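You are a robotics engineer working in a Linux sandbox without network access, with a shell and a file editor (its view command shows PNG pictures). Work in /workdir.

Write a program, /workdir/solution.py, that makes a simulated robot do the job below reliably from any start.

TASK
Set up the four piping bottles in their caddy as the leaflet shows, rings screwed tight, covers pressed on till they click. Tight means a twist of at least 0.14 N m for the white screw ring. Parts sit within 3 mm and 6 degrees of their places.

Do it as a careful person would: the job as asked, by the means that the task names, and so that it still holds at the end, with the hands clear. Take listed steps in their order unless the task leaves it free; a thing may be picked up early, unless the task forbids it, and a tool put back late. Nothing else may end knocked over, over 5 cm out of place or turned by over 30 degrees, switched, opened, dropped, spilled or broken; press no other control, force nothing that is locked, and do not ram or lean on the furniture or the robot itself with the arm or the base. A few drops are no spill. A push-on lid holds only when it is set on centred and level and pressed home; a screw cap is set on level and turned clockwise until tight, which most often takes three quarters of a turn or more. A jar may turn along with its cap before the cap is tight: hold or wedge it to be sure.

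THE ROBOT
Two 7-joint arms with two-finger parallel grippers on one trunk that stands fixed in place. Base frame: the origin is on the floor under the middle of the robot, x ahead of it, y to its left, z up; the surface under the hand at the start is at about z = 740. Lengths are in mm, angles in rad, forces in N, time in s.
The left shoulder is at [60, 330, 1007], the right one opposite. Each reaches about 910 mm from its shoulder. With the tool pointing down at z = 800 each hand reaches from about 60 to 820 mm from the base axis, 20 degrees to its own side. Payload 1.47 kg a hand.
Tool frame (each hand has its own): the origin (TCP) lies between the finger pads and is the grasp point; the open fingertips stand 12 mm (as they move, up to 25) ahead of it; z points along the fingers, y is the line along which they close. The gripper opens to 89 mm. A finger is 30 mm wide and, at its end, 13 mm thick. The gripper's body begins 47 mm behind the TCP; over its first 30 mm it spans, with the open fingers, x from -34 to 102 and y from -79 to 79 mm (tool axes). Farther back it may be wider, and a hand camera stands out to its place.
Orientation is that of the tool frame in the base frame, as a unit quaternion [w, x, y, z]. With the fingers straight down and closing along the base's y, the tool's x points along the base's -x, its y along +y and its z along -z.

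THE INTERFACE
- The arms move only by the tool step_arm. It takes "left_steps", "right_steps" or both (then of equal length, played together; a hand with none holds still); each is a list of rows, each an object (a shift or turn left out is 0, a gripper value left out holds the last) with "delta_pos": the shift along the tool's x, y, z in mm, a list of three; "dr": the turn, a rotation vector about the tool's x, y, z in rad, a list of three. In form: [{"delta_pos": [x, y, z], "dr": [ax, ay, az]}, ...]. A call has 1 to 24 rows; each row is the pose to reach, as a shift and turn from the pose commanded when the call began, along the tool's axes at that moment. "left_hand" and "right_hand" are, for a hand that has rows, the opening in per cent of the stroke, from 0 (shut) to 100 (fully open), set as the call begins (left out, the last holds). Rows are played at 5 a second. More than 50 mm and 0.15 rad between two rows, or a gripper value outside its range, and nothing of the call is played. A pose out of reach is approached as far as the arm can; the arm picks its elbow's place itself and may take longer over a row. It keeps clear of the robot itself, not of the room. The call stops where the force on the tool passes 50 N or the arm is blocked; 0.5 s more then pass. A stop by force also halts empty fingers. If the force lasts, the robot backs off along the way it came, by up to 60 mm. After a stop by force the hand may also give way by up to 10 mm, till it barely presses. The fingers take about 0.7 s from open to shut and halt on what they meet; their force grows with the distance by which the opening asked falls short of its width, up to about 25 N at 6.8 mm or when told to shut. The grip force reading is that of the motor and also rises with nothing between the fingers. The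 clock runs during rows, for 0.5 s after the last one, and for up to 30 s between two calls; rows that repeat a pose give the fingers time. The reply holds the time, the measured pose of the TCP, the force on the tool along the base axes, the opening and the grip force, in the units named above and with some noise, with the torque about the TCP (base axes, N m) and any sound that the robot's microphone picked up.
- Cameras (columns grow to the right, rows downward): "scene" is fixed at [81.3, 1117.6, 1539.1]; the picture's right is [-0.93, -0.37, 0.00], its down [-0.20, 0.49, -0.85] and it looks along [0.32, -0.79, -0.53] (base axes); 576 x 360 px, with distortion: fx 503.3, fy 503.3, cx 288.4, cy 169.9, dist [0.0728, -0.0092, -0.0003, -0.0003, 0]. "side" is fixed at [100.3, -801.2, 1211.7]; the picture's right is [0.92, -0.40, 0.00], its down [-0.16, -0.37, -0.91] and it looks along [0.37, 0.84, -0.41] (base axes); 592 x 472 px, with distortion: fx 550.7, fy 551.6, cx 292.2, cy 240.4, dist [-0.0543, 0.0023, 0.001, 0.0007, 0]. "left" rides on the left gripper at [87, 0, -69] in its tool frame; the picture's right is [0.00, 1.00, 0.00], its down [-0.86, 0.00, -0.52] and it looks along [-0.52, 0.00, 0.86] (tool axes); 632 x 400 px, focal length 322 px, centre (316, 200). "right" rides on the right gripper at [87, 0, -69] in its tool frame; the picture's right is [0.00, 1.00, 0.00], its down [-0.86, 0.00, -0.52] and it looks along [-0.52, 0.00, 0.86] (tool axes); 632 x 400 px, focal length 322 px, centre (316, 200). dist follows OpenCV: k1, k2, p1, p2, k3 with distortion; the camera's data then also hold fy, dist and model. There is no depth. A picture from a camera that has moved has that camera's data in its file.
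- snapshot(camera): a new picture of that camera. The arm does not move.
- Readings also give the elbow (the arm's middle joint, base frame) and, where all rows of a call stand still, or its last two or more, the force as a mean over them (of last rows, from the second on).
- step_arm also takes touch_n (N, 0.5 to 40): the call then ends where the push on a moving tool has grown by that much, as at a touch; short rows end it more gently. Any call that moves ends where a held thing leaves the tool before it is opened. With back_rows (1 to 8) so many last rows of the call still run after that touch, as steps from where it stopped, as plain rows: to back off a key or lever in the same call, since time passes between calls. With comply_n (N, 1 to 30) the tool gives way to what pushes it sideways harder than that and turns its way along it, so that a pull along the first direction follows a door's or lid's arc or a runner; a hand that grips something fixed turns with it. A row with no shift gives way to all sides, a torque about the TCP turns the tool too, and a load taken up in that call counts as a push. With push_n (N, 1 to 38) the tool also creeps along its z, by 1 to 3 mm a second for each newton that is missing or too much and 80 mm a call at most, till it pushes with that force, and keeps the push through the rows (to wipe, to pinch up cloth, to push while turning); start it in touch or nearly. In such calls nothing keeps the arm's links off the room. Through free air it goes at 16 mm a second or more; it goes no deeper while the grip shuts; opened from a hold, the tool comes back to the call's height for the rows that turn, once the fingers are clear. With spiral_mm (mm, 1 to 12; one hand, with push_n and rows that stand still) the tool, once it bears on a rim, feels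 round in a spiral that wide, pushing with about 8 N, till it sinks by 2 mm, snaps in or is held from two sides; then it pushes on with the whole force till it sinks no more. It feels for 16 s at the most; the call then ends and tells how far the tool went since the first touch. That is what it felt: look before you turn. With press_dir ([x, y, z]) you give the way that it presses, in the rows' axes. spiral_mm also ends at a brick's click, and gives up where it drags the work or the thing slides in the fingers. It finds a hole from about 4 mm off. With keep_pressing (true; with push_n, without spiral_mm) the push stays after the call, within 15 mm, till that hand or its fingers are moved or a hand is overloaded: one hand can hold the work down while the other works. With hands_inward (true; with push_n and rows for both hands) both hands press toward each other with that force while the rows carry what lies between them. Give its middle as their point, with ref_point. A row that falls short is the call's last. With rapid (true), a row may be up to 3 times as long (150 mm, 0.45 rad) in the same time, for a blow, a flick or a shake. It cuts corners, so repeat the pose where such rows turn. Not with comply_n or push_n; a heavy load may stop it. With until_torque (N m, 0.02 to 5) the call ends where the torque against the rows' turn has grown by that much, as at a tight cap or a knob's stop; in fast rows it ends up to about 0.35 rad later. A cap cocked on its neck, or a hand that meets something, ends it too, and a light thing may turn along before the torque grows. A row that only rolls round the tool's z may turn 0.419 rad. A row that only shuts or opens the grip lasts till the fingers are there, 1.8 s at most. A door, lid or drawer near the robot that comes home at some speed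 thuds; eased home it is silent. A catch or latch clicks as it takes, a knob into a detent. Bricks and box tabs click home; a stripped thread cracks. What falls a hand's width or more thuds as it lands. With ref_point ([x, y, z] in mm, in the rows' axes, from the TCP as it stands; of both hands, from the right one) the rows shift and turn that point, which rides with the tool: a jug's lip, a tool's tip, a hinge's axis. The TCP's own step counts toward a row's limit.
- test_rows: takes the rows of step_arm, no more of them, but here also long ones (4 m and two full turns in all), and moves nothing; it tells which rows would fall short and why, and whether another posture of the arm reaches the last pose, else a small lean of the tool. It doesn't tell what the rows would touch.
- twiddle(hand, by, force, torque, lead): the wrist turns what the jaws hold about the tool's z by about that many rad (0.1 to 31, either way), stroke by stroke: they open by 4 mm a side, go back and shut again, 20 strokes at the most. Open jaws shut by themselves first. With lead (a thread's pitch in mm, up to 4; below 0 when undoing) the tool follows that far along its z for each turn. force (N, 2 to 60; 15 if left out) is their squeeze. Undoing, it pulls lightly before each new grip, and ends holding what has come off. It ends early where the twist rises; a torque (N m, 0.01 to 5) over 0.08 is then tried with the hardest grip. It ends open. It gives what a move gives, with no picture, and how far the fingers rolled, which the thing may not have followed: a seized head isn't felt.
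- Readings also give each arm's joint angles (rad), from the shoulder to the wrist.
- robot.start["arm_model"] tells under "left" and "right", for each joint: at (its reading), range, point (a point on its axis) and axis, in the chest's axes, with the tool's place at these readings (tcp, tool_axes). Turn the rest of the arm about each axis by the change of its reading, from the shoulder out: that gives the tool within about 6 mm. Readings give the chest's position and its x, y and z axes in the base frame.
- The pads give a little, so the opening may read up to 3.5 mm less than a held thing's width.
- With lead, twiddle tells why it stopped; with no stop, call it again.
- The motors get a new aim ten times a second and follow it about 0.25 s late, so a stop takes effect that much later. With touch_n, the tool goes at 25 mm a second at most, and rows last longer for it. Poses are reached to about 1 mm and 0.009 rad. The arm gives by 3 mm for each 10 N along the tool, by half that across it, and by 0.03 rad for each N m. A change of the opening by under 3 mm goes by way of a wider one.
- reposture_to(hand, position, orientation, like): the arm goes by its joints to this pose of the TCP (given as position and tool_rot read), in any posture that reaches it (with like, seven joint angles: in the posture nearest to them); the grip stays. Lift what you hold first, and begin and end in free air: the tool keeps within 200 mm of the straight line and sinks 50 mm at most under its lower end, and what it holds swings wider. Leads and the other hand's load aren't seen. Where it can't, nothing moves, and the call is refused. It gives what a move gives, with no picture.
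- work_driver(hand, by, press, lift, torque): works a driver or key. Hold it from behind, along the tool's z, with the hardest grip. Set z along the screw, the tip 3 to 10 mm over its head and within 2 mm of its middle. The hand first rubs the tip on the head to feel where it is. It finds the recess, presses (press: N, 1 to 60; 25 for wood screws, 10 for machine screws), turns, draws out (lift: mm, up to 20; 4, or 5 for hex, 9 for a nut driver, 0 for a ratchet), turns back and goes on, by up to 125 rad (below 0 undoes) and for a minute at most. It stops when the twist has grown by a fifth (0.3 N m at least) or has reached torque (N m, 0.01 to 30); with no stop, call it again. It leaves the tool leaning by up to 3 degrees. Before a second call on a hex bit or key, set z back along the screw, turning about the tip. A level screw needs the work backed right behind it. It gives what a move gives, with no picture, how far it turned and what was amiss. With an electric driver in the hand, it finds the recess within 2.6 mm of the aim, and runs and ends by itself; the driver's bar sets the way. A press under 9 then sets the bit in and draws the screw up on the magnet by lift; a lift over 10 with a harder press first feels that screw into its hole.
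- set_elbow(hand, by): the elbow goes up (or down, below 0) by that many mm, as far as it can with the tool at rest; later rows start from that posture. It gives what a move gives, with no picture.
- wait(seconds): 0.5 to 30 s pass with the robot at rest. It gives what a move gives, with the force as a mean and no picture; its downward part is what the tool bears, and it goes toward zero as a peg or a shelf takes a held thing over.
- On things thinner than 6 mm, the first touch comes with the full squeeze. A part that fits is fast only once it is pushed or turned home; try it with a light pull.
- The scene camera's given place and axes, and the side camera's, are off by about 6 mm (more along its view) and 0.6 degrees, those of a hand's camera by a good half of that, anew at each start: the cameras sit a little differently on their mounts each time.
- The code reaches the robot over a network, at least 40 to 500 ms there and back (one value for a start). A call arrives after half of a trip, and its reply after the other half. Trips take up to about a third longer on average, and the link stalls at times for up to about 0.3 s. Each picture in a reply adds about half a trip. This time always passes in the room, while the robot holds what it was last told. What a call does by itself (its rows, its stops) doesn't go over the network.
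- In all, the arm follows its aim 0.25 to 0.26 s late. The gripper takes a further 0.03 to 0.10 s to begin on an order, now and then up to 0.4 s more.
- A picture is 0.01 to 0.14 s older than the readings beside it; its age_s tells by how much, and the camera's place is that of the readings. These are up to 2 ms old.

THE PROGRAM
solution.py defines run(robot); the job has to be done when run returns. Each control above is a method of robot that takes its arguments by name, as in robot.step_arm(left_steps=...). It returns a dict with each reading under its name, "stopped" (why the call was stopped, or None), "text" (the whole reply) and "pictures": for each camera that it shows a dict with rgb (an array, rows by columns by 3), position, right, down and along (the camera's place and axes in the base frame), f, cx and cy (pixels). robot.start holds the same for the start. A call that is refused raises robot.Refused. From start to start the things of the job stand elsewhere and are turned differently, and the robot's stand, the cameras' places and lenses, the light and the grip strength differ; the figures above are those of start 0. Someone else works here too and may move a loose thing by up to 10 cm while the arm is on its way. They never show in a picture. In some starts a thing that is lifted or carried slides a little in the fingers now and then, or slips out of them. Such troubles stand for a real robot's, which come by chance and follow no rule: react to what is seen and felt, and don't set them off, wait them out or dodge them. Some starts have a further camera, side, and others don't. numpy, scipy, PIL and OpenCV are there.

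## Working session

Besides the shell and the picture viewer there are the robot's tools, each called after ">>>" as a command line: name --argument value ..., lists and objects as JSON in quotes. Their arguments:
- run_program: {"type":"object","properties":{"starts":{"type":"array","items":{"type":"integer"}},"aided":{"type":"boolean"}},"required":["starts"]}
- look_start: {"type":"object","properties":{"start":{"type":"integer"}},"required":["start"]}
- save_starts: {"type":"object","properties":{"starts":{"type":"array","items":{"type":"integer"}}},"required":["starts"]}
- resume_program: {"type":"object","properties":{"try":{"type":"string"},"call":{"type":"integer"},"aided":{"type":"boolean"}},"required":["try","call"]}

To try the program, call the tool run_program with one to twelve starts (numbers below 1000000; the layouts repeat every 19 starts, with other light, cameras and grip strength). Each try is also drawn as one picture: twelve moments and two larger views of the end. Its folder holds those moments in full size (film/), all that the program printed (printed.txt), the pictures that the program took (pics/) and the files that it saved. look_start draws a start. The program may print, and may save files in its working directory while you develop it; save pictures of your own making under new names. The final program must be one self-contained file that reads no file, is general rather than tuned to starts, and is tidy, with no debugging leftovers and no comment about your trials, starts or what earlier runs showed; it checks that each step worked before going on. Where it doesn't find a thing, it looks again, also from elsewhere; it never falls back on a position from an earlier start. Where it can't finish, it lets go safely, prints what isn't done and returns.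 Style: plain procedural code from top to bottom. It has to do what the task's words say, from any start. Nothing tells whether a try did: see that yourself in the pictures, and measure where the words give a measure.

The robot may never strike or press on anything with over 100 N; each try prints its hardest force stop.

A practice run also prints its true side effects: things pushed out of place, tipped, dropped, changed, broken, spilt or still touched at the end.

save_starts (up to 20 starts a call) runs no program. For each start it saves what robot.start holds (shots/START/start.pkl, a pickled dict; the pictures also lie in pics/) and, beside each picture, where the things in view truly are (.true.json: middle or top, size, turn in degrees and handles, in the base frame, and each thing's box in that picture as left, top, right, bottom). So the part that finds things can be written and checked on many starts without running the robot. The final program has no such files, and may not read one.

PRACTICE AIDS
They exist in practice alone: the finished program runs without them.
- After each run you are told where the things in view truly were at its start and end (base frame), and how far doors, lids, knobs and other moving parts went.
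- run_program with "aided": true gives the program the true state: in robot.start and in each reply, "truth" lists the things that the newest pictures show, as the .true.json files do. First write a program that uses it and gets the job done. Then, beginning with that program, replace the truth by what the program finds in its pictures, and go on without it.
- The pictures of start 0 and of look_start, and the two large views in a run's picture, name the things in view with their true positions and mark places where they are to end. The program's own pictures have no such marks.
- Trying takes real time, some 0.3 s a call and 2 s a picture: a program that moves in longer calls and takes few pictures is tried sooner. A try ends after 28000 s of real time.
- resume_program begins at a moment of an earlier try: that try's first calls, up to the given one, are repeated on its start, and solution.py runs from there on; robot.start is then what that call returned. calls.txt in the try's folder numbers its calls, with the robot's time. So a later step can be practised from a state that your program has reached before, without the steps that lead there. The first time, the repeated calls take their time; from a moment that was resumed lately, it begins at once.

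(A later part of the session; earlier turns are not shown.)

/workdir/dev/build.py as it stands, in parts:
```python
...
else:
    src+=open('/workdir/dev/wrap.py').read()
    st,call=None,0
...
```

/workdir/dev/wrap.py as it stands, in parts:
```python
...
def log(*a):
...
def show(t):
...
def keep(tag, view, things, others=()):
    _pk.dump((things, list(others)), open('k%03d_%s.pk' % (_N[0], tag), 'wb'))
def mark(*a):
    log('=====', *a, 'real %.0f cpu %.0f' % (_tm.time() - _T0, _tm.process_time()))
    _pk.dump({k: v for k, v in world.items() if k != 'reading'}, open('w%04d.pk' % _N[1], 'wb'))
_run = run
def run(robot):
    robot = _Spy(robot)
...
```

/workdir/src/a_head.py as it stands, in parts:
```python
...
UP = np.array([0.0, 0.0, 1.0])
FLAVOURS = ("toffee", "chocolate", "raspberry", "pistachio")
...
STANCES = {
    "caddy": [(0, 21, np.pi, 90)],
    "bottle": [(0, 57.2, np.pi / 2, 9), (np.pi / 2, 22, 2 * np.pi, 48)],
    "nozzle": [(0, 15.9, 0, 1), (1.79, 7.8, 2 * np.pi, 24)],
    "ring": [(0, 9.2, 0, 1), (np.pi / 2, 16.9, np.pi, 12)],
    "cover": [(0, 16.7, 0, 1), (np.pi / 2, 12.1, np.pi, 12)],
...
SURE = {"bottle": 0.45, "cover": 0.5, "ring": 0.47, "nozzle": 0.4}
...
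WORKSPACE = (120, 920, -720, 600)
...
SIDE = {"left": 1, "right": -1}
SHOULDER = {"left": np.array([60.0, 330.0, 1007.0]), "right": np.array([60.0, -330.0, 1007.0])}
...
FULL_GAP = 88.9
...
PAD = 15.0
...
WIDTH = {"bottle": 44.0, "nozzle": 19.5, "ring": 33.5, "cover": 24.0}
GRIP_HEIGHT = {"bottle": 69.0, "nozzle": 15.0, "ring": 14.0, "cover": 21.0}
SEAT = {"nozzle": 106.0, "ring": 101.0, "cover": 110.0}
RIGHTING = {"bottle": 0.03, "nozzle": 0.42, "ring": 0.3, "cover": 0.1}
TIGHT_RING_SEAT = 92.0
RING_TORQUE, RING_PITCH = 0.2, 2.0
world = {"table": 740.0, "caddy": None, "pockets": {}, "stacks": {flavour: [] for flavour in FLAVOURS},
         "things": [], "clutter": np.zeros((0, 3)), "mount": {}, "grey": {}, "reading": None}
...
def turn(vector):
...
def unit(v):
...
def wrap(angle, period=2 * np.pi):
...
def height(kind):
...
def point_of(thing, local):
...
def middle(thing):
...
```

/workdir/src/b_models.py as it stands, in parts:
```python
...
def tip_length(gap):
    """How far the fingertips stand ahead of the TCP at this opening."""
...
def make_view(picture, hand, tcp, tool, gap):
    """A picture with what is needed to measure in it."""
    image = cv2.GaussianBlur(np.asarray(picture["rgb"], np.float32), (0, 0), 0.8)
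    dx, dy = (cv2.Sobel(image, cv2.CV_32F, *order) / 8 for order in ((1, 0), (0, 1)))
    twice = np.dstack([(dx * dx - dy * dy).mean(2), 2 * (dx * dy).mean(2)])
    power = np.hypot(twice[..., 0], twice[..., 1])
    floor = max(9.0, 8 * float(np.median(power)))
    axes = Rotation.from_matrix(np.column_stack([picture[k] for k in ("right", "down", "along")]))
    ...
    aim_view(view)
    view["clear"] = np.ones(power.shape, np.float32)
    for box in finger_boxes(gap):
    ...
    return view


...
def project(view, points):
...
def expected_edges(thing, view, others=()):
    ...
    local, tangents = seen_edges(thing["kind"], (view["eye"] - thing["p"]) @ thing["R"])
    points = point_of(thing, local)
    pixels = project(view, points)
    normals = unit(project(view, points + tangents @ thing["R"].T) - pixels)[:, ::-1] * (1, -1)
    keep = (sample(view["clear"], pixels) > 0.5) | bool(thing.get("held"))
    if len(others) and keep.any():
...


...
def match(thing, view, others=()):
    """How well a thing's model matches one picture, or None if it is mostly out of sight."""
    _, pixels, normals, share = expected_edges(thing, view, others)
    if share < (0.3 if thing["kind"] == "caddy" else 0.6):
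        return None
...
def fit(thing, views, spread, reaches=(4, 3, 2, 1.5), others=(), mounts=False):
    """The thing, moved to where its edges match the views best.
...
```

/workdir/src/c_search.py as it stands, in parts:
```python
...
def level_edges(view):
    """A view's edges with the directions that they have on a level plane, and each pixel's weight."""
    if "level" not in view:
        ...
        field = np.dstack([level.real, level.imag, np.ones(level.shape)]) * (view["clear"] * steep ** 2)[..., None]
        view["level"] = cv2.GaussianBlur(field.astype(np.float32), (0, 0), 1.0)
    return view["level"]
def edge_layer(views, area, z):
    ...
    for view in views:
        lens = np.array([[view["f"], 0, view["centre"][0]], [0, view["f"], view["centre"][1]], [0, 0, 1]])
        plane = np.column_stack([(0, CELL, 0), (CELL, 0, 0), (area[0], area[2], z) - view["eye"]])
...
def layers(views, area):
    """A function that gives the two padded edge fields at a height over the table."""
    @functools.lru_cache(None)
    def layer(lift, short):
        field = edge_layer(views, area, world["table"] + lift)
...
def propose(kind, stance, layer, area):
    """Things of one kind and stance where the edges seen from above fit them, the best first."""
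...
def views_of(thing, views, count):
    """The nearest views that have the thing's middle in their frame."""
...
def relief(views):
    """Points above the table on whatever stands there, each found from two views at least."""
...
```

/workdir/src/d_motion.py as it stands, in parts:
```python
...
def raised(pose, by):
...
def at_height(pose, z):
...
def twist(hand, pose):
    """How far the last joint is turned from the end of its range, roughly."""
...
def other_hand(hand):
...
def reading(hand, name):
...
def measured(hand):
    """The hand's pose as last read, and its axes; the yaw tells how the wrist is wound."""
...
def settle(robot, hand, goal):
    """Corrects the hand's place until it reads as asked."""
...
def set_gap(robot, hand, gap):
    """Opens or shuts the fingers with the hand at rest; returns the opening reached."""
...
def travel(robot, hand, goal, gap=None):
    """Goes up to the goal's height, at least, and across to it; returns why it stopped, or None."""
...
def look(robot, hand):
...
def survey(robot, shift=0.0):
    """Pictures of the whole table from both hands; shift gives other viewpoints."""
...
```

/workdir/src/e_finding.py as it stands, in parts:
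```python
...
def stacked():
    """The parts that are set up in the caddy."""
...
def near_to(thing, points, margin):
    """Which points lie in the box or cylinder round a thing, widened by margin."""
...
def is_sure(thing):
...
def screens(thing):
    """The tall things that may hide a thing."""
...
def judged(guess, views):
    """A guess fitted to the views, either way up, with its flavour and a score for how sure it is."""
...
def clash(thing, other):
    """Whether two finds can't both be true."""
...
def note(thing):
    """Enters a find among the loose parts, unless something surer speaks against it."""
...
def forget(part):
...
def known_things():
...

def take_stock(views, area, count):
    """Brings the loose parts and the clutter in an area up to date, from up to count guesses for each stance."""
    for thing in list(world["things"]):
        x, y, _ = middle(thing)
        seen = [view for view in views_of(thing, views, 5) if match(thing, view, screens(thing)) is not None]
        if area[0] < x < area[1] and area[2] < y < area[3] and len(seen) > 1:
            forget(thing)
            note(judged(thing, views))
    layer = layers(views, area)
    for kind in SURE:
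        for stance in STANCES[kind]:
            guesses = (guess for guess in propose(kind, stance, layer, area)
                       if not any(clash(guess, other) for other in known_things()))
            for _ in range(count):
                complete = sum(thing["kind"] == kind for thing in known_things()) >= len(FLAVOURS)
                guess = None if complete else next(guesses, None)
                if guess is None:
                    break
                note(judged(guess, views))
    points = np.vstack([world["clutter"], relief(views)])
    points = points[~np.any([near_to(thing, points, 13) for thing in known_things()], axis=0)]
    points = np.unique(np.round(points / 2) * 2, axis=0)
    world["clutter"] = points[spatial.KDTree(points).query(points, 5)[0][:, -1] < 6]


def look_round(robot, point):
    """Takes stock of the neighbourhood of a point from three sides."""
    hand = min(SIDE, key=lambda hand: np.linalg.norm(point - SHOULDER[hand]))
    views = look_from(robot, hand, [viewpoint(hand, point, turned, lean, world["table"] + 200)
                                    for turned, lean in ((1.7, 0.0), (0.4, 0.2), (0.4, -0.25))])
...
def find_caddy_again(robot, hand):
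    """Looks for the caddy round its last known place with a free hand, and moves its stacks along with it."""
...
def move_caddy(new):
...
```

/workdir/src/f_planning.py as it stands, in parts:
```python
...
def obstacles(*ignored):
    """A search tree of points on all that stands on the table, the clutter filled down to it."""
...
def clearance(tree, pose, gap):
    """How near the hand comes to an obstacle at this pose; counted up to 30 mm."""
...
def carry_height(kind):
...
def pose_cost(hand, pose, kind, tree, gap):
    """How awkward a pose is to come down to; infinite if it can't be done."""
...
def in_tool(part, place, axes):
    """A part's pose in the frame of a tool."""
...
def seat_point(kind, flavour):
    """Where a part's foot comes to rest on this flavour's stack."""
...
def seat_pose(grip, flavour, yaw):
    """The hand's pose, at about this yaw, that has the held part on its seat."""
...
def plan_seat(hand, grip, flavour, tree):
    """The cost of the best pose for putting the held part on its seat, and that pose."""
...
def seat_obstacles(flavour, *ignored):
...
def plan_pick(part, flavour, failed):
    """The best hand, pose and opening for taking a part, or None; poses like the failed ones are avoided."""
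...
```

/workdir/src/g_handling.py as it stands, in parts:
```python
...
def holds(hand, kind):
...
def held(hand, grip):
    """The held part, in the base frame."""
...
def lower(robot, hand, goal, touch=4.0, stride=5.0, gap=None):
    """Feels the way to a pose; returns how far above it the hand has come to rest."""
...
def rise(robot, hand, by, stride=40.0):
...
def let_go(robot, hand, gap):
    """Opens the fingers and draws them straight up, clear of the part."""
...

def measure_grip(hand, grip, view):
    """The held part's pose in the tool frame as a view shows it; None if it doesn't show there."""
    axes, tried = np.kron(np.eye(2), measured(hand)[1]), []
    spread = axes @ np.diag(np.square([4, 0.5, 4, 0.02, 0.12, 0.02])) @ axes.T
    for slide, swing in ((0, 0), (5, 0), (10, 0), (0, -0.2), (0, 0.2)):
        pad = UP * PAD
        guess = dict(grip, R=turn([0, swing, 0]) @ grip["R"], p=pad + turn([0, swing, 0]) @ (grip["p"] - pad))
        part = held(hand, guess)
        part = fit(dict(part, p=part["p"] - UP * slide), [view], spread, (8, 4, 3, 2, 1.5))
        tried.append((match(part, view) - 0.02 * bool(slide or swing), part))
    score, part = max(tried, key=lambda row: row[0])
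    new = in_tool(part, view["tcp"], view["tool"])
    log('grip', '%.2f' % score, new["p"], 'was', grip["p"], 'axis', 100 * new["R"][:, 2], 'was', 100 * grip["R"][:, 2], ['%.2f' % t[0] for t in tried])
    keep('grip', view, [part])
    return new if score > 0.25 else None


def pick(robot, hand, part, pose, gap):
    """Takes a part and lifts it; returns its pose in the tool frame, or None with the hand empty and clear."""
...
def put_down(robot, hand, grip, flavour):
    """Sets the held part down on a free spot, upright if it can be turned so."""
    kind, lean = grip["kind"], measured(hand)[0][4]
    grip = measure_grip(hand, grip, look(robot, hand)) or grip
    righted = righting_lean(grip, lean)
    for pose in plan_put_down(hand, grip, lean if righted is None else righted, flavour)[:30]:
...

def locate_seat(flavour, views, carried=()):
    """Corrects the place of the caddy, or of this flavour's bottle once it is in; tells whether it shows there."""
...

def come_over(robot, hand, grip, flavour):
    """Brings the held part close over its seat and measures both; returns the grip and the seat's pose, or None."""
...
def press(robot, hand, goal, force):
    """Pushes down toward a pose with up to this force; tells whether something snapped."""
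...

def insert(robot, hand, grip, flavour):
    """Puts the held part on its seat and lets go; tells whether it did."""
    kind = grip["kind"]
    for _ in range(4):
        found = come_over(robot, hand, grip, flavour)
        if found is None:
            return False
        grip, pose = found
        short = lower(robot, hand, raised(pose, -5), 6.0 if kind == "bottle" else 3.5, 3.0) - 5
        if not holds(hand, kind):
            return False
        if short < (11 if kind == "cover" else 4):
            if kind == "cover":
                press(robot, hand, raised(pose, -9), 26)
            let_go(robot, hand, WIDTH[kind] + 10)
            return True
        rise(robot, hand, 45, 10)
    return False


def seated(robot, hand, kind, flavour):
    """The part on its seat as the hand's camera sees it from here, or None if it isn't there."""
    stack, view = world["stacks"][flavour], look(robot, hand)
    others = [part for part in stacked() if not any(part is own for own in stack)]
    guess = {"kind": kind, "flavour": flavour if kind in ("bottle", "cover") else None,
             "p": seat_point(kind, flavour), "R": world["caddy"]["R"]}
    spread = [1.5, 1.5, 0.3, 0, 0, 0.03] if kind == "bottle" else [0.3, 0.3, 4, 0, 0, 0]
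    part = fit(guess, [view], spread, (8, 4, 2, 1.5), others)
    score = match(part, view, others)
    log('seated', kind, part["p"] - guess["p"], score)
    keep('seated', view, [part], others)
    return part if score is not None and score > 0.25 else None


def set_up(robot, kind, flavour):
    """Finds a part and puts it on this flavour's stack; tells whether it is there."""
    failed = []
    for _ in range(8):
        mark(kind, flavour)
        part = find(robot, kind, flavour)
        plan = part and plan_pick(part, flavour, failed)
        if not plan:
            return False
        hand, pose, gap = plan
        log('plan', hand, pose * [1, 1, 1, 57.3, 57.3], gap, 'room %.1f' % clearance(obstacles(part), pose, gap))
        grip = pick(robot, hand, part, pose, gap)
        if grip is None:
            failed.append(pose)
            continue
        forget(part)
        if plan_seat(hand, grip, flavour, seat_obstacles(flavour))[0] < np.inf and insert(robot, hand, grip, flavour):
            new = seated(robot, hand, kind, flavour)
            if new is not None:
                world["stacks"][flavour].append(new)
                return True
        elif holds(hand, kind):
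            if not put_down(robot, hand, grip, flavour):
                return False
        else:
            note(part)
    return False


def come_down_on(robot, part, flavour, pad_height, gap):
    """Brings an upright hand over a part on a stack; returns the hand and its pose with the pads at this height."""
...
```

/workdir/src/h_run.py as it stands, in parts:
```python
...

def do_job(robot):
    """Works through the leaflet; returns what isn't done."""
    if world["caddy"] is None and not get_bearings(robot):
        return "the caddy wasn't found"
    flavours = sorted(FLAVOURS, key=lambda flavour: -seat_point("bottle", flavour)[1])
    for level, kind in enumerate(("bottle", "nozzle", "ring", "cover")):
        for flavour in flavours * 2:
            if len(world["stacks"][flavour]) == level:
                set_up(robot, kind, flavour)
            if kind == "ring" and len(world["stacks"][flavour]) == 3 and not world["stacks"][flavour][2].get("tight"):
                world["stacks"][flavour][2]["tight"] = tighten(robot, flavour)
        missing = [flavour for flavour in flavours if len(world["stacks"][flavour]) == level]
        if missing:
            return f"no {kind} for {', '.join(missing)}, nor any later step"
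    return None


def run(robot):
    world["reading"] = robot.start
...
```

View /tmp/m1.png

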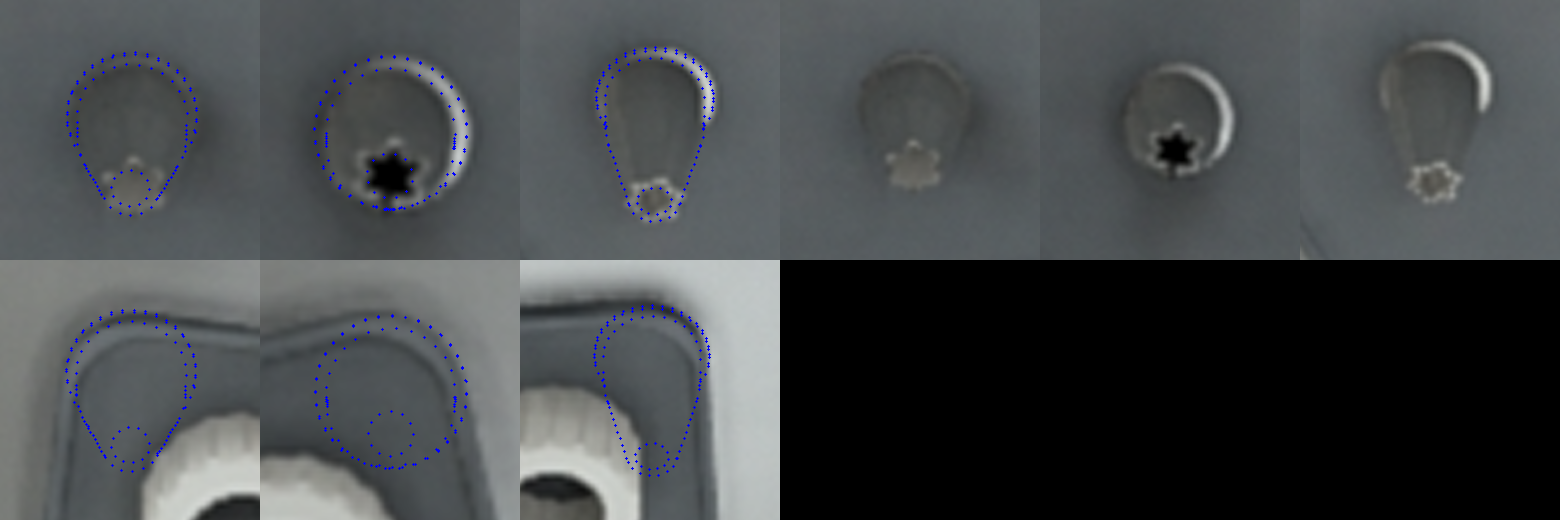

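```bash
cd /workdir; cat > /tmp/ed.py <<'E'
def sub(f,a,b,n=1):
    p='/workdir/src/'+f if '/' not in f else f; s=open(p).read(); assert s.count(a)>=1,(f,a); assert n==0 or s.count(a)==n,(f,a,s.count(a)); open(p,'w').write(s.replace(a,b))
def fn(f,name,new):
    import re
    p='/workdir/src/'+f; s=open(p).read(); m=re.search(r'^def %s\(.*?(?=^\S|\Z)'%name,s,re.S|re.M) 
    i=s.index('def %s('%name); j=re.compile(r'\n\n\n(?=\S)').search(s,i); j=j.start() if j else len(s.rstrip('\n'))
    new=new.strip('\n')
    open(p,'w').write(s[:i]+new+s[j:] if new else s[:i-3]+s[j:])
E
cp /tmp/ed.py dev/ed.py; python3 - <<'E'
exec(open('/workdir/dev/ed.py').read())
sub('b_models.py','np.ones(power.shape, np.float32)','np.ones(power.shape, np.uint8)')
sub('b_models.py','''    points = point_of(thing, local)
    pixels = project(view, points)
    normals = unit(project(view, points + tangents @ thing["R"].T) - pixels)[:, ::-1] * (1, -1)
''','''    showing = local[:, 2] >= thing.get("sunk", 0)
    points, tangents = point_of(thing, local[showing]), tangents[showing]
    pixels = project(view, points)
    normals = unit(project(view, points + tangents @ thing["R"].T) - pixels)[:, ::-1] * (1, -1)
''')
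sub('b_models.py','(0.3 if thing["kind"] == "caddy" else 0.6)','(0.25 if thing["kind"] == "caddy" or "sunk" in thing else 0.6)')
sub('c_search.py','''view["level"] = cv2.GaussianBlur(field.astype(np.float32), (0, 0), 1.0)''','''view["level"] = cv2.pyrDown(field.astype(np.float32))''')
sub('c_search.py','''each pixel's weight."""''','''their weights, at half size."""''')
sub('c_search.py','''lens = np.array([[view["f"], 0, view["centre"][0]], [0, view["f"], view["centre"][1]], [0, 0, 1]])''','''lens = np.array([[view["f"], 0, view["centre"][0]], [0, view["f"], view["centre"][1]], [0, 0, 2]])''')
sub('c_search.py','''    @functools.lru_cache(None)
    def layer''','''    @functools.lru_cache(18)
    def layer''')
fn('e_finding.py','take_stock','''
def take_stock(views, area, count):
    """Brings the loose parts and the clutter in an area up to date, from up to count guesses for each stance."""
    for thing in list(world["things"]):
        x, y, _ = middle(thing)
        seen = [view for view in views_of(thing, views, 5) if match(thing, view, screens(thing)) is not None]
        if area[0] < x < area[1] and area[2] < y < area[3] and len(seen) > 1:
            forget(thing)
            note(judged(thing, views))
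    layer = layers(views, area)
    for kind in SURE:
        for stance in STANCES[kind]:
            guesses = (guess for guess in propose(kind, stance, layer, area)
                       if not any(clash(guess, other) for other in known_things()))
            for _ in range(count):
                complete = sum(thing["kind"] == kind for thing in known_things()) >= len(FLAVOURS)
                guess = None if complete else next(guesses, None)
                if guess is None:
                    break
                note(judged(guess, views))
    update_clutter(relief(views))


def update_clutter(points):
    """Adds points to the clutter, and takes out of it what belongs to known things or is stray."""
    points = np.unique(np.round(np.vstack([world["clutter"], points]) / 2) * 2, axis=0)
    points = points[~np.any([near_to(thing, points, 13) for thing in known_things()], axis=0)]
    world["clutter"] = points[spatial.KDTree(points).query(points, 5)[0][:, -1] < 6]
''')
fn('e_finding.py','find','''
def find(robot, kind, flavour, failed):
    """A loose part for this flavour's bottle, as just seen from close by; None if it can't be found.

    Doubtful finds are looked at in turn, but for those at which a grip has failed.
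    """
    for shift in (None, 70.0, -70.0):
        if shift:
            take_stock(survey(robot, shift), WORKSPACE, 120)
            log('survey', [show(t) for t in world["things"]])
        spots = [pose[:3] for pose in failed[1:]]
        for _ in range(10):
            parts = [part for part in parts_for(kind, flavour)
                     if is_sure(part) or all(np.linalg.norm((middle(part) - spot)[:2]) > 35 for spot in spots)]
            if not parts:
                break
            spots.append(middle(max(parts, key=lambda part: (1, part["p"][1]) if is_sure(part) else (0, part["score"]))))
            look_round(robot, spots[-1])
            for part in sorted(parts_for(kind, flavour), key=lambda part: -part["score"]):
                if np.linalg.norm(middle(part) - spots[-1]) < 35 and part["score"] > 0.8 * SURE[kind]:
                    part["score"] = max(part["score"], SURE[kind])
                    update_clutter(np.zeros((0, 3)))
                    return part
    return None


def parts_for(kind, flavour):
    return [part for part in world["things"] if part["kind"] == kind and part["flavour"] in (None, flavour)]
''')
fn('g_handling.py','measure_grip','''
def measure_grip(hand, grip, view):
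    """Corrects the held part's pose in the tool frame, in case it has slid or swung, from a view."""
    axes, tried = np.kron(np.eye(2), view["tool"]), []
    spread = axes @ np.diag(np.square([4, 0.5, 4, 0.02, 0.12, 0.02])) @ axes.T
    for slide, swing in ((0, 0), (5, 0), (10, 0), (16, 0), (0, -0.2), (0, 0.2)):
        swung = turn([0, swing, 0])
        part = held(hand, dict(grip, R=swung @ grip["R"], p=UP * PAD + swung @ (grip["p"] - UP * PAD)))
        part = fit(dict(part, p=part["p"] - UP * slide), [view], spread, (8, 4, 3, 2, 1.5))
        tried.append((match(part, view) - 0.02 * bool(slide or swing), part))
    score, part = max(tried, key=lambda row: row[0])
    log('grip', '%.2f' % score, in_tool(part, view["tcp"], view["tool"])["p"], 'was', grip["p"], 'axis', 100 * part["R"][:, 2] @ view["tool"], 'was', 100 * grip["R"][:, 2])
    keep('grip', view, [part])
    if score > 0.25:
        grip.update(in_tool(part, view["tcp"], view["tool"]))
''')
sub('g_handling.py','    grip = measure_grip(hand, grip, look(robot, hand)) or grip\n','    measure_grip(hand, grip, look(robot, hand))\n')
fn('g_handling.py','locate_seat','''
def locate_seat(flavour, view, carried=()):
    """Corrects the place of the caddy, or of this flavour's bottle once it is in; tells whether it is still there."""
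    stack = world["stacks"][flavour]
    old = stack[0] if stack else world["caddy"]
    others = [part for part in stacked() if part is not old] + list(carried)
    new = fit(old, [view], [2, 2, 0.3, 0, 0, 0.02], (8, 4, 2, 1.5), others)
    score = match(new, view, others)
    log('seat', new["kind"], new["p"] - old["p"], score)
    keep('seat', view, [new], others)
    if score is None or score < 0.3:
        return score is None
    if not stack:
        move_caddy(new)
    for part in stack[::-1]:
        part["p"] = part["p"] + new["p"] - old["p"]
    return True
''')
fn('g_handling.py','come_over','''
def line_up(robot, hand, grip, flavour, pose):
    """Lowers the held part to just over its seat, by sight; returns the pose that seats it, or None."""
    kind = grip["kind"]
    if not locate_seat(flavour, look(robot, hand), [held(hand, grip)]):
        return None
    for _ in range(3):
        lower(robot, hand, raised(seat_pose(grip, flavour, pose[3]), ENTRY[kind] + 35))
        view = look(robot, hand)
        if not holds(hand, kind):
            return None
        before = seat_pose(grip, flavour, pose[3])
        measure_grip(hand, grip, view)
        if not locate_seat(flavour, view, [held(hand, grip)]):
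            return None
        pose = seat_pose(grip, flavour, pose[3])
        if np.linalg.norm(pose[:3] - before[:3]) < 4 and abs(pose[4] - before[4]) < 0.06:
            break
    settle(robot, hand, raised(pose, ENTRY[kind] + 8))
    return pose
''')
fn('g_handling.py','insert','''
def insert(robot, hand, grip, flavour):
    """Puts the held part on its seat and lets go; tells whether it did."""
    kind = grip["kind"]
    for _ in range(4):
        cost, pose = plan_seat(hand, grip, flavour, seat_obstacles(flavour))
        if cost == np.inf or not holds(hand, kind):
            return False
        travel(robot, hand, at_height(pose, carry_height(kind)))
        pose = line_up(robot, hand, grip, flavour, pose) if holds(hand, kind) else None
        if pose is None:
            if holds(hand, kind):
                find_caddy_again(robot, other_hand(hand))
            continue
        short = lower(robot, hand, raised(pose, -5), 6.0 if kind == "bottle" else 3.5, 3.0) - 5
        if holds(hand, kind) and short < (11 if kind == "cover" else 4):
            grip["fast"] = kind == "cover" and press(robot, hand, raised(pose, -9), 26)
            let_go(robot, hand, WIDTH[kind] + 10)
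            return True
        rise(robot, hand, 45, 10)
    return False
''')
fn('g_handling.py','seated','''
def seated(robot, hand, kind, flavour):
    """The part on its seat as the hand's camera sees it, from two sides if need be; None if it isn't there."""
    others = [part for name, stack in world["stacks"].items() if name != flavour for part in stack]
    guess = {"kind": kind, "flavour": flavour if kind in ("bottle", "cover") else None,
             "p": seat_point(kind, flavour), "R": world["caddy"]["R"], "sunk": 40 * (kind == "bottle")}
    spread = [1.5, 1.5, 0.3, 0, 0, 0.03] if kind == "bottle" else [0.3, 0.3, 4, 0, 0, 0]
    for turned in (0, 1.2):
        if turned:
            travel(robot, hand, at_height(measured(hand)[0], carry_height(kind)) + [0, 0, 0, turned, 0])
        view = look(robot, hand)
        part = fit(guess, [view], spread, (8, 4, 2, 1.5), others)
        log('seated', kind, part["p"] - guess["p"], match(part, view, others))
        keep('seated', view, [part], others)
        if (match(part, view, others) or 0) > 0.27:
            return part
    return None
''')
fn('g_handling.py','set_up','''
def set_up(robot, kind, flavour):
    """Finds a part and puts it on this flavour's stack, by way of the table if need be."""
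    failed = []
    for _ in range(7):
        mark(kind, flavour)
        part = find(robot, kind, flavour, failed)
        plan = part and plan_pick(part, flavour, failed)
        if not plan:
            return
        hand, pose, gap = plan
        log('plan', hand, pose * [1, 1, 1, 57.3, 57.3], gap, 'room %.1f' % clearance(obstacles(part), pose, gap))
        grip = pick(robot, hand, part, pose, gap)
        if grip is None:
            failed.append(pose)
            continue
        forget(part)
        if insert(robot, hand, grip, flavour):
            new = seated(robot, hand, kind, flavour)
            if new is not None:
                world["stacks"][flavour].append(dict(new, fast=grip["fast"] or kind not in ("ring", "cover")))
                return
        elif not holds(hand, kind):
            note(part)
        elif not put_down(robot, hand, grip, flavour):
            return
''')
fn('g_handling.py','come_down_on','''
def come_over(robot, part, flavour, pad_height, gap):
    """Brings an upright hand over a part on a stack; returns it and its pose with the pads at this height on the part."""
    for _ in range(3):
        tree = seat_obstacles(flavour)
        poses = [np.array([*part["p"] + UP * (pad_height + PAD), yaw, 0]) for yaw in np.arange(0, 2 * np.pi, 0.2)]
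        hand = min(SIDE, key=lambda hand: np.linalg.norm(part["p"] - SHOULDER[hand]))
        pose = min(poses, key=lambda pose: pose_cost(hand, pose, part["kind"], tree, gap) + 20 * abs(twist(hand, pose) - 2.9))
        travel(robot, hand, at_height(pose, carry_height(part["kind"])), gap)
        if locate_seat(flavour, look(robot, hand)):
            pose[:2] = part["p"][:2]
            settle(robot, hand, raised(pose, 45))
            return hand, pose
        find_caddy_again(robot, hand)
    return None, None


def seat_height(robot, hand, part, flavour, heights):
    """Measures how high a part sits over the foot of its bottle, starting from each of these heights."""
    view, foot = look(robot, hand), world["stacks"][flavour][0]["p"]
    tried = [fit(dict(part, p=foot + UP * z), [view], [0.3, 0.3, 3, 0, 0, 0], (6, 4, 2, 1.5)) for z in heights]
    part["p"] = max(tried, key=lambda part: match(part, view) or 0)["p"]
    log('height', part["kind"], part["p"] - foot, match(part, view))
    keep('height', view, [part])
    return part["p"][2] - foot[2]
''')
fn('g_handling.py','tighten','''
def tighten(robot, ring, flavour):
    """Screws a ring down; tells whether it has taken the torque at the bottom of its thread."""
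    mark('tighten', flavour)
    hand, pose = come_over(robot, ring, flavour, GRIP_HEIGHT["ring"], WIDTH["ring"] + 14)
    if hand is None:
        return False
    tight = False
    if lower(robot, hand, pose, stride=4) < 4:
        settle(robot, hand, pose)
        for _ in range(4):
            world["reading"] = robot.twiddle(hand=hand, by=31, force=15, torque=RING_TORQUE, lead=RING_PITCH)
            tight = "rose to the torque" in world["reading"]["text"]
            log('twiddle', [l for l in world["reading"]["text"].split("\\n") if not l.startswith(("left", "right", "chest"))], measured(hand)[0][:3] - pose[:3])
            if world["reading"]["stopped"]:
                break
    let_go(robot, hand, WIDTH["ring"] + 14)
    return seat_height(robot, hand, ring, flavour, np.linspace(TIGHT_RING_SEAT, SEAT["ring"], 3)) < TIGHT_RING_SEAT + 3 and tight


def press_home(robot, cover, flavour):
    """Presses on a cover with the shut fingers; tells whether it is home."""
    mark('press', flavour)
    hand, pose = come_over(robot, cover, flavour, height("cover") + tip_length(0) - PAD, 0)
    if hand is None:
        return False
    lower(robot, hand, raised(pose, -10), stride=3)
    snapped = press(robot, hand, raised(measured(hand)[0], -22), 35)
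    rise(robot, hand, 50, 10)
    set_gap(robot, hand, FULL_GAP / 2)
    return seat_height(robot, hand, cover, flavour, (SEAT["cover"], SEAT["cover"] + 7)) < SEAT["cover"] + 2.5 or snapped
''')
sub('a_head.py','RIGHTING = {','ENTRY = {"bottle": 34.0, "nozzle": 8.5, "ring": 37.0, "cover": 28.0}\nRIGHTING = {')
fn('h_run.py','do_job','''
def do_job(robot):
    """Works through the leaflet; returns what isn't done."""
    if world["caddy"] is None and not get_bearings(robot):
        return "the caddy wasn't found, so nothing is set up"
    flavours = sorted(FLAVOURS, key=lambda flavour: -seat_point("bottle", flavour)[1])
    for level, kind in enumerate(("bottle", "nozzle", "ring", "cover")):
        for flavour in flavours * 2:
            stack = world["stacks"][flavour]
            if len(stack) == level:
                set_up(robot, kind, flavour)
            if len(stack) > level and not stack[level]["fast"]:
                stack[level]["fast"] = (tighten if kind == "ring" else press_home)(robot, stack[level], flavour)
        left = [flavour for flavour, stack in world["stacks"].items() if len(stack) == level or not stack[level]["fast"]]
        if left:
            return f"the {kind} for {', '.join(left)}, and all later steps"
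    return None
''')
sub('/workdir/dev/wrap.py',"""def mark(*a):
""","""_MARKS = {}; _LIMIT = [3300, 5]
def mark(*a):
    _MARKS[a] = _MARKS.get(a, 0) + 1
    if a != ('end',) and (_tm.time() - _T0 > _LIMIT[0] or _MARKS[a] > _LIMIT[1]):
        mark('end'); raise SystemError('watchdog')
""")
sub('/workdir/dev/wrap.py',"""_run = run
""","""_gb = get_bearings
def get_bearings(robot):
    import fcntl, os, select, resource
    while True:
        for k in range(7):
            f = open('/tmp/slot%d' % k, 'w')
            try: fcntl.flock(f, fcntl.LOCK_EX | fcntl.LOCK_NB)
            except OSError: continue
            r = _gb(robot); f.close(); log('slot', k, 'MB', resource.getrusage(0).ru_maxrss // 1000); return r
        select.select([], [], [], 3)
_run = run
""")
E
cat > dev/main_lying.py <<'E'
def _MAIN(robot):
    world["reading"] = robot.start
    if world["caddy"] is None: get_bearings(robot)
    world["things"] = [t for t in world["things"] if not (t["kind"] == "nozzle" and t["R"][2, 2] > .7 and not is_sure(t))] 
    up = [t for t in world["things"] if t["kind"] == "nozzle" and t["R"][2, 2] > .7]
    global parts_for
    pf = parts_for
    parts_for = lambda k, f: [t for t in pf(k, f) if all(np.linalg.norm(middle(t) - middle(u)) > 12 for u in up)]
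    failed = []
    for _ in range(3):
        mark('lying')
        part = find(robot, "nozzle", "toffee", failed)
        if part is None or part["R"][2, 2] > .7: break
        plan = plan_pick(part, "toffee", failed)
        if not plan: log('no plan'); break
        hand, pose, gap = plan
        log('plan', hand, pose * [1, 1, 1, 57.3, 57.3], gap, 'room %.1f' % clearance(obstacles(part), pose, gap))
        grip = pick(robot, hand, part, pose, gap)
        if grip is None: failed.append(pose); continue
        forget(part)
        mark('holding')
        if not put_down(robot, hand, grip, "toffee"): break
        log('joints', reading(hand, 'joint angles'))
E
python3 dev/build.py dev dev/main_lying.py
```

```text
1485 lines
```

>>> run_program --starts '[38,39,41,46,50,52,56]'

```text
start 38: the program ran to its end; ended at 267 s after 112 calls; force stops 0; side effects: none; picture: runs/016_start38/film.png
truly, at the start (base frame, mm): bottle caddy middle [404.0, 111.0, 761.0], turned 89.0 degrees; toffee bottle middle [638.0, -55.0, 798.0], turned -138.0 degrees; steel star nozzle middle [665.0, -273.0, 748.0], turned -171.0 degrees; chocolate bottle middle [418.0, 433.0, 798.0], turned -113.0 degrees; steel star nozzle middle [438.0, -309.0, 760.0], turned 25.0 degrees; raspberry bottle middle [642.0, 140.0, 798.0], turned 156.0 degrees; steel star nozzle middle [325.0, -17.0, 756.0], turned 9.0 degrees; pistachio bottle middle [350.0, 327.0, 798.0], turned 94.0 degrees; steel star nozzle middle [567.0, 22.0, 756.0], turned 61.0 degrees; white screw ring middle [362.0, -95.0, 749.0], turned 80.0 degrees; orange tip cover middle [439.0, -90.0, 757.0], turned -10.0 degrees; white screw ring middle [486.0, -18.0, 749.0], turned -172.0 degrees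; brown tip cover middle [665.0, -188.0, 757.0], turned -26.0 degrees; white screw ring middle [447.0, -377.0, 749.0], turned -179.0 degrees; pink tip cover middle [592.0, -378.0, 757.0], turned -92.0 degrees; white screw ring middle [569.0, -77.0, 749.0], turned -115.0 degrees
truly, at the end (base frame, mm): bottle caddy middle [404.0, 111.0, 761.0], turned 89.0 degrees; toffee bottle middle [638.0, -55.0, 798.0], turned -138.0 degrees; steel star nozzle middle [665.0, -273.0, 748.0], turned -171.0 degrees; chocolate bottle middle [418.0, 433.0, 798.0], turned -113.0 degrees; steel star nozzle middle [438.0, -309.0, 760.0], turned 25.0 degrees; raspberry bottle middle [642.0, 140.0, 798.0], turned 156.0 degrees; steel star nozzle middle [325.0, -17.0, 756.0], turned 9.0 degrees; pistachio bottle middle [350.0, 327.0, 798.0], turned 94.0 degrees; steel star nozzle middle [567.0, 22.0, 756.0], turned 61.0 degrees; white screw ring middle [362.0, -95.0, 749.0], turned 80.0 degrees; orange tip cover middle [439.0, -90.0, 757.0], turned -10.0 degrees; white screw ring middle [486.0, -18.0, 749.0], turned -172.0 degrees; brown tip cover middle [665.0, -188.0, 757.0], turned -26.0 degrees; white screw ring middle [447.0, -377.0, 749.0], turned -179.0 degrees; pink tip cover middle [592.0, -378.0, 757.0], turned -92.0 degrees; white screw ring middle [569.0, -77.0, 749.0], turned -115.0 degrees

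start 39: the program ran to its end; ended at 274 s after 114 calls; force stops 0; side effects: none; picture: runs/016_start39/film.png
truly, at the start (base frame, mm): bottle caddy middle [450.0, 140.0, 761.0], turned 73.0 degrees; toffee bottle middle [454.0, -133.0, 798.0], turned -175.0 degrees; steel star nozzle middle [593.0, -203.0, 756.0], turned 86.0 degrees; chocolate bottle middle [664.0, 91.0, 798.0], turned -163.0 degrees; steel star nozzle middle [589.0, -158.0, 756.0], turned 152.0 degrees; raspberry bottle middle [589.0, -1.0, 798.0], turned 16.0 degrees; steel star nozzle middle [488.0, -295.0, 752.0], turned -57.0 degrees; pistachio bottle middle [667.0, 229.0, 798.0], turned -64.0 degrees; steel star nozzle middle [422.0, -373.0, 760.0], turned -170.0 degrees; white screw ring middle [431.0, -53.0, 749.0], turned -2.0 degrees; orange tip cover middle [564.0, -68.0, 757.0], turned -153.0 degrees; white screw ring middle [748.0, -354.0, 749.0], turned 149.0 degrees; brown tip cover middle [623.0, -74.0, 757.0], turned 162.0 degrees; white screw ring middle [469.0, -492.0, 749.0], turned 141.0 degrees; pink tip cover middle [789.0, -416.0, 757.0], turned 98.0 degrees; white screw ring middle [375.0, -138.0, 749.0], turned -103.0 degrees
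truly, at the end (base frame, mm): bottle caddy middle [450.0, 140.0, 761.0], turned 73.0 degrees; toffee bottle middle [454.0, -133.0, 798.0], turned -175.0 degrees; steel star nozzle middle [593.0, -203.0, 756.0], turned 86.0 degrees; chocolate bottle middle [664.0, 91.0, 798.0], turned -163.0 degrees; steel star nozzle middle [589.0, -158.0, 756.0], turned 152.0 degrees; raspberry bottle middle [589.0, -1.0, 798.0], turned 16.0 degrees; steel star nozzle middle [400.0, -214.0, 756.0], turned 77.0 degrees; pistachio bottle middle [667.0, 229.0, 798.0], turned -64.0 degrees; steel star nozzle middle [422.0, -373.0, 760.0], turned -170.0 degrees; white screw ring middle [431.0, -53.0, 749.0], turned -2.0 degrees; orange tip cover middle [564.0, -68.0, 757.0], turned -153.0 degrees; white screw ring middle [748.0, -354.0, 749.0], turned 149.0 degrees; brown tip cover middle [623.0, -74.0, 757.0], turned 162.0 degrees; white screw ring middle [469.0, -492.0, 749.0], turned 141.0 degrees; pink tip cover middle [789.0, -416.0, 757.0], turned 98.0 degrees; white screw ring middle [375.0, -138.0, 749.0], turned -103.0 degrees

start 41: the program ran to its end; ended at 197 s after 102 calls; force stops 0; side effects: none; picture: runs/016_start41/film.png
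truly, at the start (base frame, mm): bottle caddy middle [530.0, 92.0, 761.0], turned -1.0 degrees; toffee bottle middle [652.0, -167.0, 798.0], turned -110.0 degrees; steel star nozzle middle [442.0, -339.0, 760.0], turned -19.0 degrees; chocolate bottle middle [708.0, 246.0, 798.0], turned 174.0 degrees; steel star nozzle middle [376.0, -98.0, 756.0], turned 71.0 degrees; raspberry bottle middle [417.0, 181.0, 798.0], turned -171.0 degrees; steel star nozzle middle [511.0, 17.0, 756.0], turned -86.0 degrees; pistachio bottle middle [546.0, 317.0, 798.0], turned -113.0 degrees; steel star nozzle middle [487.0, -472.0, 748.0], turned -128.0 degrees; white screw ring middle [468.0, -44.0, 749.0], turned -58.0 degrees; orange tip cover middle [370.0, -258.0, 757.0], turned 47.0 degrees; white screw ring middle [630.0, -302.0, 753.0], turned 27.0 degrees; brown tip cover middle [627.0, -105.0, 757.0], turned 138.0 degrees; white screw ring middle [366.0, -337.0, 749.0], turned -34.0 degrees; pink tip cover middle [713.0, -129.0, 757.0], turned 147.0 degrees; white screw ring middle [495.0, -172.0, 749.0], turned 158.0 degrees
truly, at the end (base frame, mm): bottle caddy middle [530.0, 92.0, 761.0], turned -1.0 degrees; toffee bottle middle [652.0, -167.0, 798.0], turned -110.0 degrees; steel star nozzle middle [442.0, -339.0, 760.0], turned -19.0 degrees; chocolate bottle middle [708.0, 246.0, 798.0], turned 174.0 degrees; steel star nozzle middle [376.0, -98.0, 756.0], turned 71.0 degrees; raspberry bottle middle [417.0, 181.0, 798.0], turned -171.0 degrees; steel star nozzle middle [511.0, 17.0, 756.0], turned -86.0 degrees; pistachio bottle middle [546.0, 317.0, 798.0], turned -113.0 degrees; steel star nozzle middle [487.0, -472.0, 748.0], turned -128.0 degrees; white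 screw ring middle [468.0, -44.0, 749.0], turned -58.0 degrees; orange tip cover middle [370.0, -258.0, 757.0], turned 47.0 degrees; white screw ring middle [630.0, -302.0, 753.0], turned 27.0 degrees; brown tip cover middle [627.0, -105.0, 757.0], turned 138.0 degrees; white screw ring middle [366.0, -337.0, 749.0], turned -34.0 degrees; pink tip cover middle [713.0, -129.0, 757.0], turned 147.0 degrees; white screw ring middle [495.0, -172.0, 749.0], turned 158.0 degrees

start 46: the program ran to its end; ended at 197 s after 80 calls; force stops 0; side effects: none; picture: runs/016_start46/film.png
truly, at the start (base frame, mm): bottle caddy middle [403.0, 18.0, 761.0], turned -90.0 degrees; toffee bottle middle [552.0, 264.0, 798.0], turned 104.0 degrees; steel star nozzle middle [490.0, -10.0, 756.0], turned -115.0 degrees; chocolate bottle middle [450.0, 260.0, 798.0], turned 179.0 degrees; steel star nozzle middle [382.0, -162.0, 748.0], turned 72.0 degrees; raspberry bottle middle [315.0, -122.0, 798.0], turned 161.0 degrees; steel star nozzle middle [599.0, 23.0, 756.0], turned -32.0 degrees; pistachio bottle middle [719.0, 184.0, 798.0], turned 58.0 degrees; steel star nozzle middle [600.0, -455.0, 748.0], turned 2.0 degrees; white screw ring middle [703.0, -395.0, 749.0], turned 146.0 degrees; orange tip cover middle [572.0, -27.0, 757.0], turned 46.0 degrees; white screw ring middle [558.0, -352.0, 753.0], turned -178.0 degrees; brown tip cover middle [539.0, -429.0, 757.0], turned -64.0 degrees; white screw ring middle [325.0, -371.0, 749.0], turned 29.0 degrees; pink tip cover middle [411.0, -279.0, 761.0], turned -122.0 degrees; white screw ring middle [502.0, -98.0, 749.0], turned -67.0 degrees
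truly, at the end (base frame, mm): bottle caddy middle [403.0, 18.0, 761.0], turned -90.0 degrees; toffee bottle middle [552.0, 264.0, 798.0], turned 104.0 degrees; steel star nozzle middle [490.0, -10.0, 756.0], turned -115.0 degrees; chocolate bottle middle [450.0, 260.0, 798.0], turned 179.0 degrees; steel star nozzle middle [382.0, -162.0, 748.0], turned 72.0 degrees; raspberry bottle middle [315.0, -122.0, 798.0], turned 161.0 degrees; steel star nozzle middle [599.0, 23.0, 756.0], turned -32.0 degrees; pistachio bottle middle [719.0, 184.0, 798.0], turned 58.0 degrees; steel star nozzle middle [600.0, -455.0, 748.0], turned 2.0 degrees; white screw ring middle [703.0, -395.0, 749.0], turned 146.0 degrees; orange tip cover middle [572.0, -27.0, 757.0], turned 46.0 degrees; white screw ring middle [558.0, -352.0, 753.0], turned -178.0 degrees; brown tip cover middle [539.0, -429.0, 757.0], turned -64.0 degrees; white screw ring middle [325.0, -371.0, 749.0], turned 29.0 degrees; pink tip cover middle [411.0, -279.0, 761.0], turned -122.0 degrees; white screw ring middle [502.0, -98.0, 749.0], turned -67.0 degrees

start 50: the program ran to its end; ended at 241 s after 111 calls; force stops 0; side effects: none; picture: runs/016_start50/film.png
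truly, at the start (base frame, mm): bottle caddy middle [400.0, 75.0, 761.0], turned -90.0 degrees; toffee bottle middle [657.0, 283.0, 798.0], turned 68.0 degrees; steel star nozzle middle [661.0, 109.0, 756.0], turned 58.0 degrees; chocolate bottle middle [504.0, 312.0, 798.0], turned -51.0 degrees; steel star nozzle middle [764.0, -242.0, 756.0], turned -66.0 degrees; raspberry bottle middle [537.0, 136.0, 798.0], turned 64.0 degrees; steel star nozzle middle [532.0, -99.0, 748.0], turned 6.0 degrees; pistachio bottle middle [569.0, 218.0, 798.0], turned -158.0 degrees; steel star nozzle middle [473.0, 92.0, 756.0], turned -18.0 degrees; white screw ring middle [379.0, -278.0, 753.0], turned 22.0 degrees; orange tip cover middle [585.0, -76.0, 757.0], turned -127.0 degrees; white screw ring middle [504.0, 1.0, 749.0], turned -12.0 degrees; brown tip cover middle [430.0, -171.0, 761.0], turned 30.0 degrees; white screw ring middle [325.0, 1.0, 749.0], turned 42.0 degrees; pink tip cover middle [475.0, -379.0, 757.0], turned -120.0 degrees; white screw ring middle [479.0, -68.0, 749.0], turned 21.0 degrees
truly, at the end (base frame, mm): bottle caddy middle [400.0, 75.0, 761.0], turned -90.0 degrees; toffee bottle middle [657.0, 283.0, 798.0], turned 68.0 degrees; steel star nozzle middle [661.0, 109.0, 756.0], turned 58.0 degrees; chocolate bottle middle [504.0, 312.0, 798.0], turned -51.0 degrees; steel star nozzle middle [764.0, -242.0, 756.0], turned -66.0 degrees; raspberry bottle middle [537.0, 136.0, 798.0], turned 64.0 degrees; steel star nozzle middle [600.0, 71.0, 756.0], turned -9.0 degrees; pistachio bottle middle [569.0, 218.0, 798.0], turned -158.0 degrees; steel star nozzle middle [473.0, 92.0, 756.0], turned -18.0 degrees; white screw ring middle [379.0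, -278.0, 753.0], turned 22.0 degrees; orange tip cover middle [585.0, -76.0, 757.0], turned -127.0 degrees; white screw ring middle [504.0, 1.0, 749.0], turned -12.0 degrees; brown tip cover middle [430.0, -171.0, 761.0], turned 30.0 degrees; white screw ring middle [325.0, 1.0, 749.0], turned 42.0 degrees; pink tip cover middle [475.0, -379.0, 757.0], turned -120.0 degrees; white screw ring middle [479.0, -68.0, 749.0], turned 21.0 degrees

start 52: the program ran to its end; ended at 228 s after 111 calls; force stops 0; side effects: none; picture: runs/016_start52/film.png
truly, at the start (base frame, mm): bottle caddy middle [271.0, 96.0, 761.0], turned -92.0 degrees; toffee bottle middle [547.0, 225.0, 798.0], turned 102.0 degrees; steel star nozzle middle [393.0, -41.0, 756.0], turned 176.0 degrees; chocolate bottle middle [423.0, 256.0, 798.0], turned 52.0 degrees; steel star nozzle middle [572.0, -324.0, 756.0], turned -103.0 degrees; raspberry bottle middle [346.0, 410.0, 798.0], turned -76.0 degrees; steel star nozzle middle [452.0, -364.0, 753.0], turned -11.0 degrees; pistachio bottle middle [558.0, 305.0, 798.0], turned -79.0 degrees; steel star nozzle middle [420.0, -316.0, 760.0], turned 169.0 degrees; white screw ring middle [342.0, -97.0, 749.0], turned 149.0 degrees; orange tip cover middle [240.0, -421.0, 757.0], turned -70.0 degrees; white screw ring middle [204.0, -228.0, 749.0], turned 122.0 degrees; brown tip cover middle [296.0, -444.0, 757.0], turned 48.0 degrees; white screw ring middle [464.0, 54.0, 749.0], turned 40.0 degrees; pink tip cover middle [492.0, -6.0, 757.0], turned -8.0 degrees; white screw ring middle [247.0, -143.0, 749.0], turned 96.0 degrees
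truly, at the end (base frame, mm): bottle caddy middle [271.0, 96.0, 761.0], turned -92.0 degrees; toffee bottle middle [547.0, 225.0, 798.0], turned 102.0 degrees; steel star nozzle middle [393.0, -41.0, 756.0], turned 176.0 degrees; chocolate bottle middle [423.0, 256.0, 798.0], turned 52.0 degrees; steel star nozzle middle [572.0, -324.0, 756.0], turned -103.0 degrees; raspberry bottle middle [346.0, 410.0, 798.0], turned -76.0 degrees; steel star nozzle middle [276.0, -231.0, 760.0], turned -105.0 degrees; pistachio bottle middle [558.0, 305.0, 798.0], turned -79.0 degrees; steel star nozzle middle [420.0, -316.0, 760.0], turned 169.0 degrees; white screw ring middle [342.0, -97.0, 749.0], turned 149.0 degrees; orange tip cover middle [240.0, -421.0, 757.0], turned -70.0 degrees; white screw ring middle [204.0, -228.0, 749.0], turned 122.0 degrees; brown tip cover middle [296.0, -444.0, 757.0], turned 48.0 degrees; white screw ring middle [464.0, 54.0, 749.0], turned 40.0 degrees; pink tip cover middle [492.0, -6.0, 757.0], turned -8.0 degrees; white screw ring middle [247.0, -143.0, 749.0], turned 96.0 degrees

start 56: the program ran to its end; ended at 282 s after 138 calls; force stops 0; side effects: none; picture: runs/016_start56/film.png
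truly, at the start (base frame, mm): bottle caddy middle [272.0, 15.0, 761.0], turned 91.0 degrees; toffee bottle middle [392.0, 271.0, 798.0], turned -77.0 degrees; steel star nozzle middle [419.0, -12.0, 756.0], turned -5.0 degrees; chocolate bottle middle [503.0, 304.0, 798.0], turned -71.0 degrees; steel star nozzle middle [346.0, -212.0, 748.0], turned -177.0 degrees; raspberry bottle middle [434.0, 74.0, 798.0], turned -150.0 degrees; steel star nozzle middle [540.0, 125.0, 756.0], turned -112.0 degrees; pistachio bottle middle [304.0, 277.0, 798.0], turned -81.0 degrees; steel star nozzle middle [228.0, -381.0, 756.0], turned -9.0 degrees; white screw ring middle [591.0, -104.0, 749.0], turned -45.0 degrees; orange tip cover middle [596.0, -398.0, 757.0], turned -172.0 degrees; white screw ring middle [597.0, -267.0, 749.0], turned 174.0 degrees; brown tip cover middle [225.0, -185.0, 757.0], turned -90.0 degrees; white screw ring middle [253.0, -480.0, 749.0], turned 61.0 degrees; pink tip cover middle [533.0, -114.0, 757.0], turned 8.0 degrees; white screw ring middle [446.0, -115.0, 749.0], turned -152.0 degrees
truly, at the end (base frame, mm): bottle caddy middle [272.0, 15.0, 761.0], turned 91.0 degrees; toffee bottle middle [392.0, 271.0, 798.0], turned -77.0 degrees; steel star nozzle middle [419.0, -12.0, 756.0], turned -5.0 degrees; chocolate bottle middle [503.0, 304.0, 798.0], turned -71.0 degrees; steel star nozzle middle [281.0, -303.0, 760.0], turned -131.0 degrees; raspberry bottle middle [434.0, 74.0, 798.0], turned -150.0 degrees; steel star nozzle middle [540.0, 125.0, 756.0], turned -112.0 degrees; pistachio bottle middle [304.0, 277.0, 798.0], turned -81.0 degrees; steel star nozzle middle [228.0, -381.0, 756.0], turned -9.0 degrees; white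 screw ring middle [591.0, -104.0, 749.0], turned -45.0 degrees; orange tip cover middle [596.0, -398.0, 757.0], turned -172.0 degrees; white screw ring middle [597.0, -267.0, 749.0], turned 174.0 degrees; brown tip cover middle [225.0, -185.0, 757.0], turned -90.0 degrees; white screw ring middle [253.0, -480.0, 749.0], turned 61.0 degrees; pink tip cover middle [533.0, -114.0, 757.0], turned 8.0 degrees; white screw ring middle [446.0, -115.0, 749.0], turned -152.0 degrees
```

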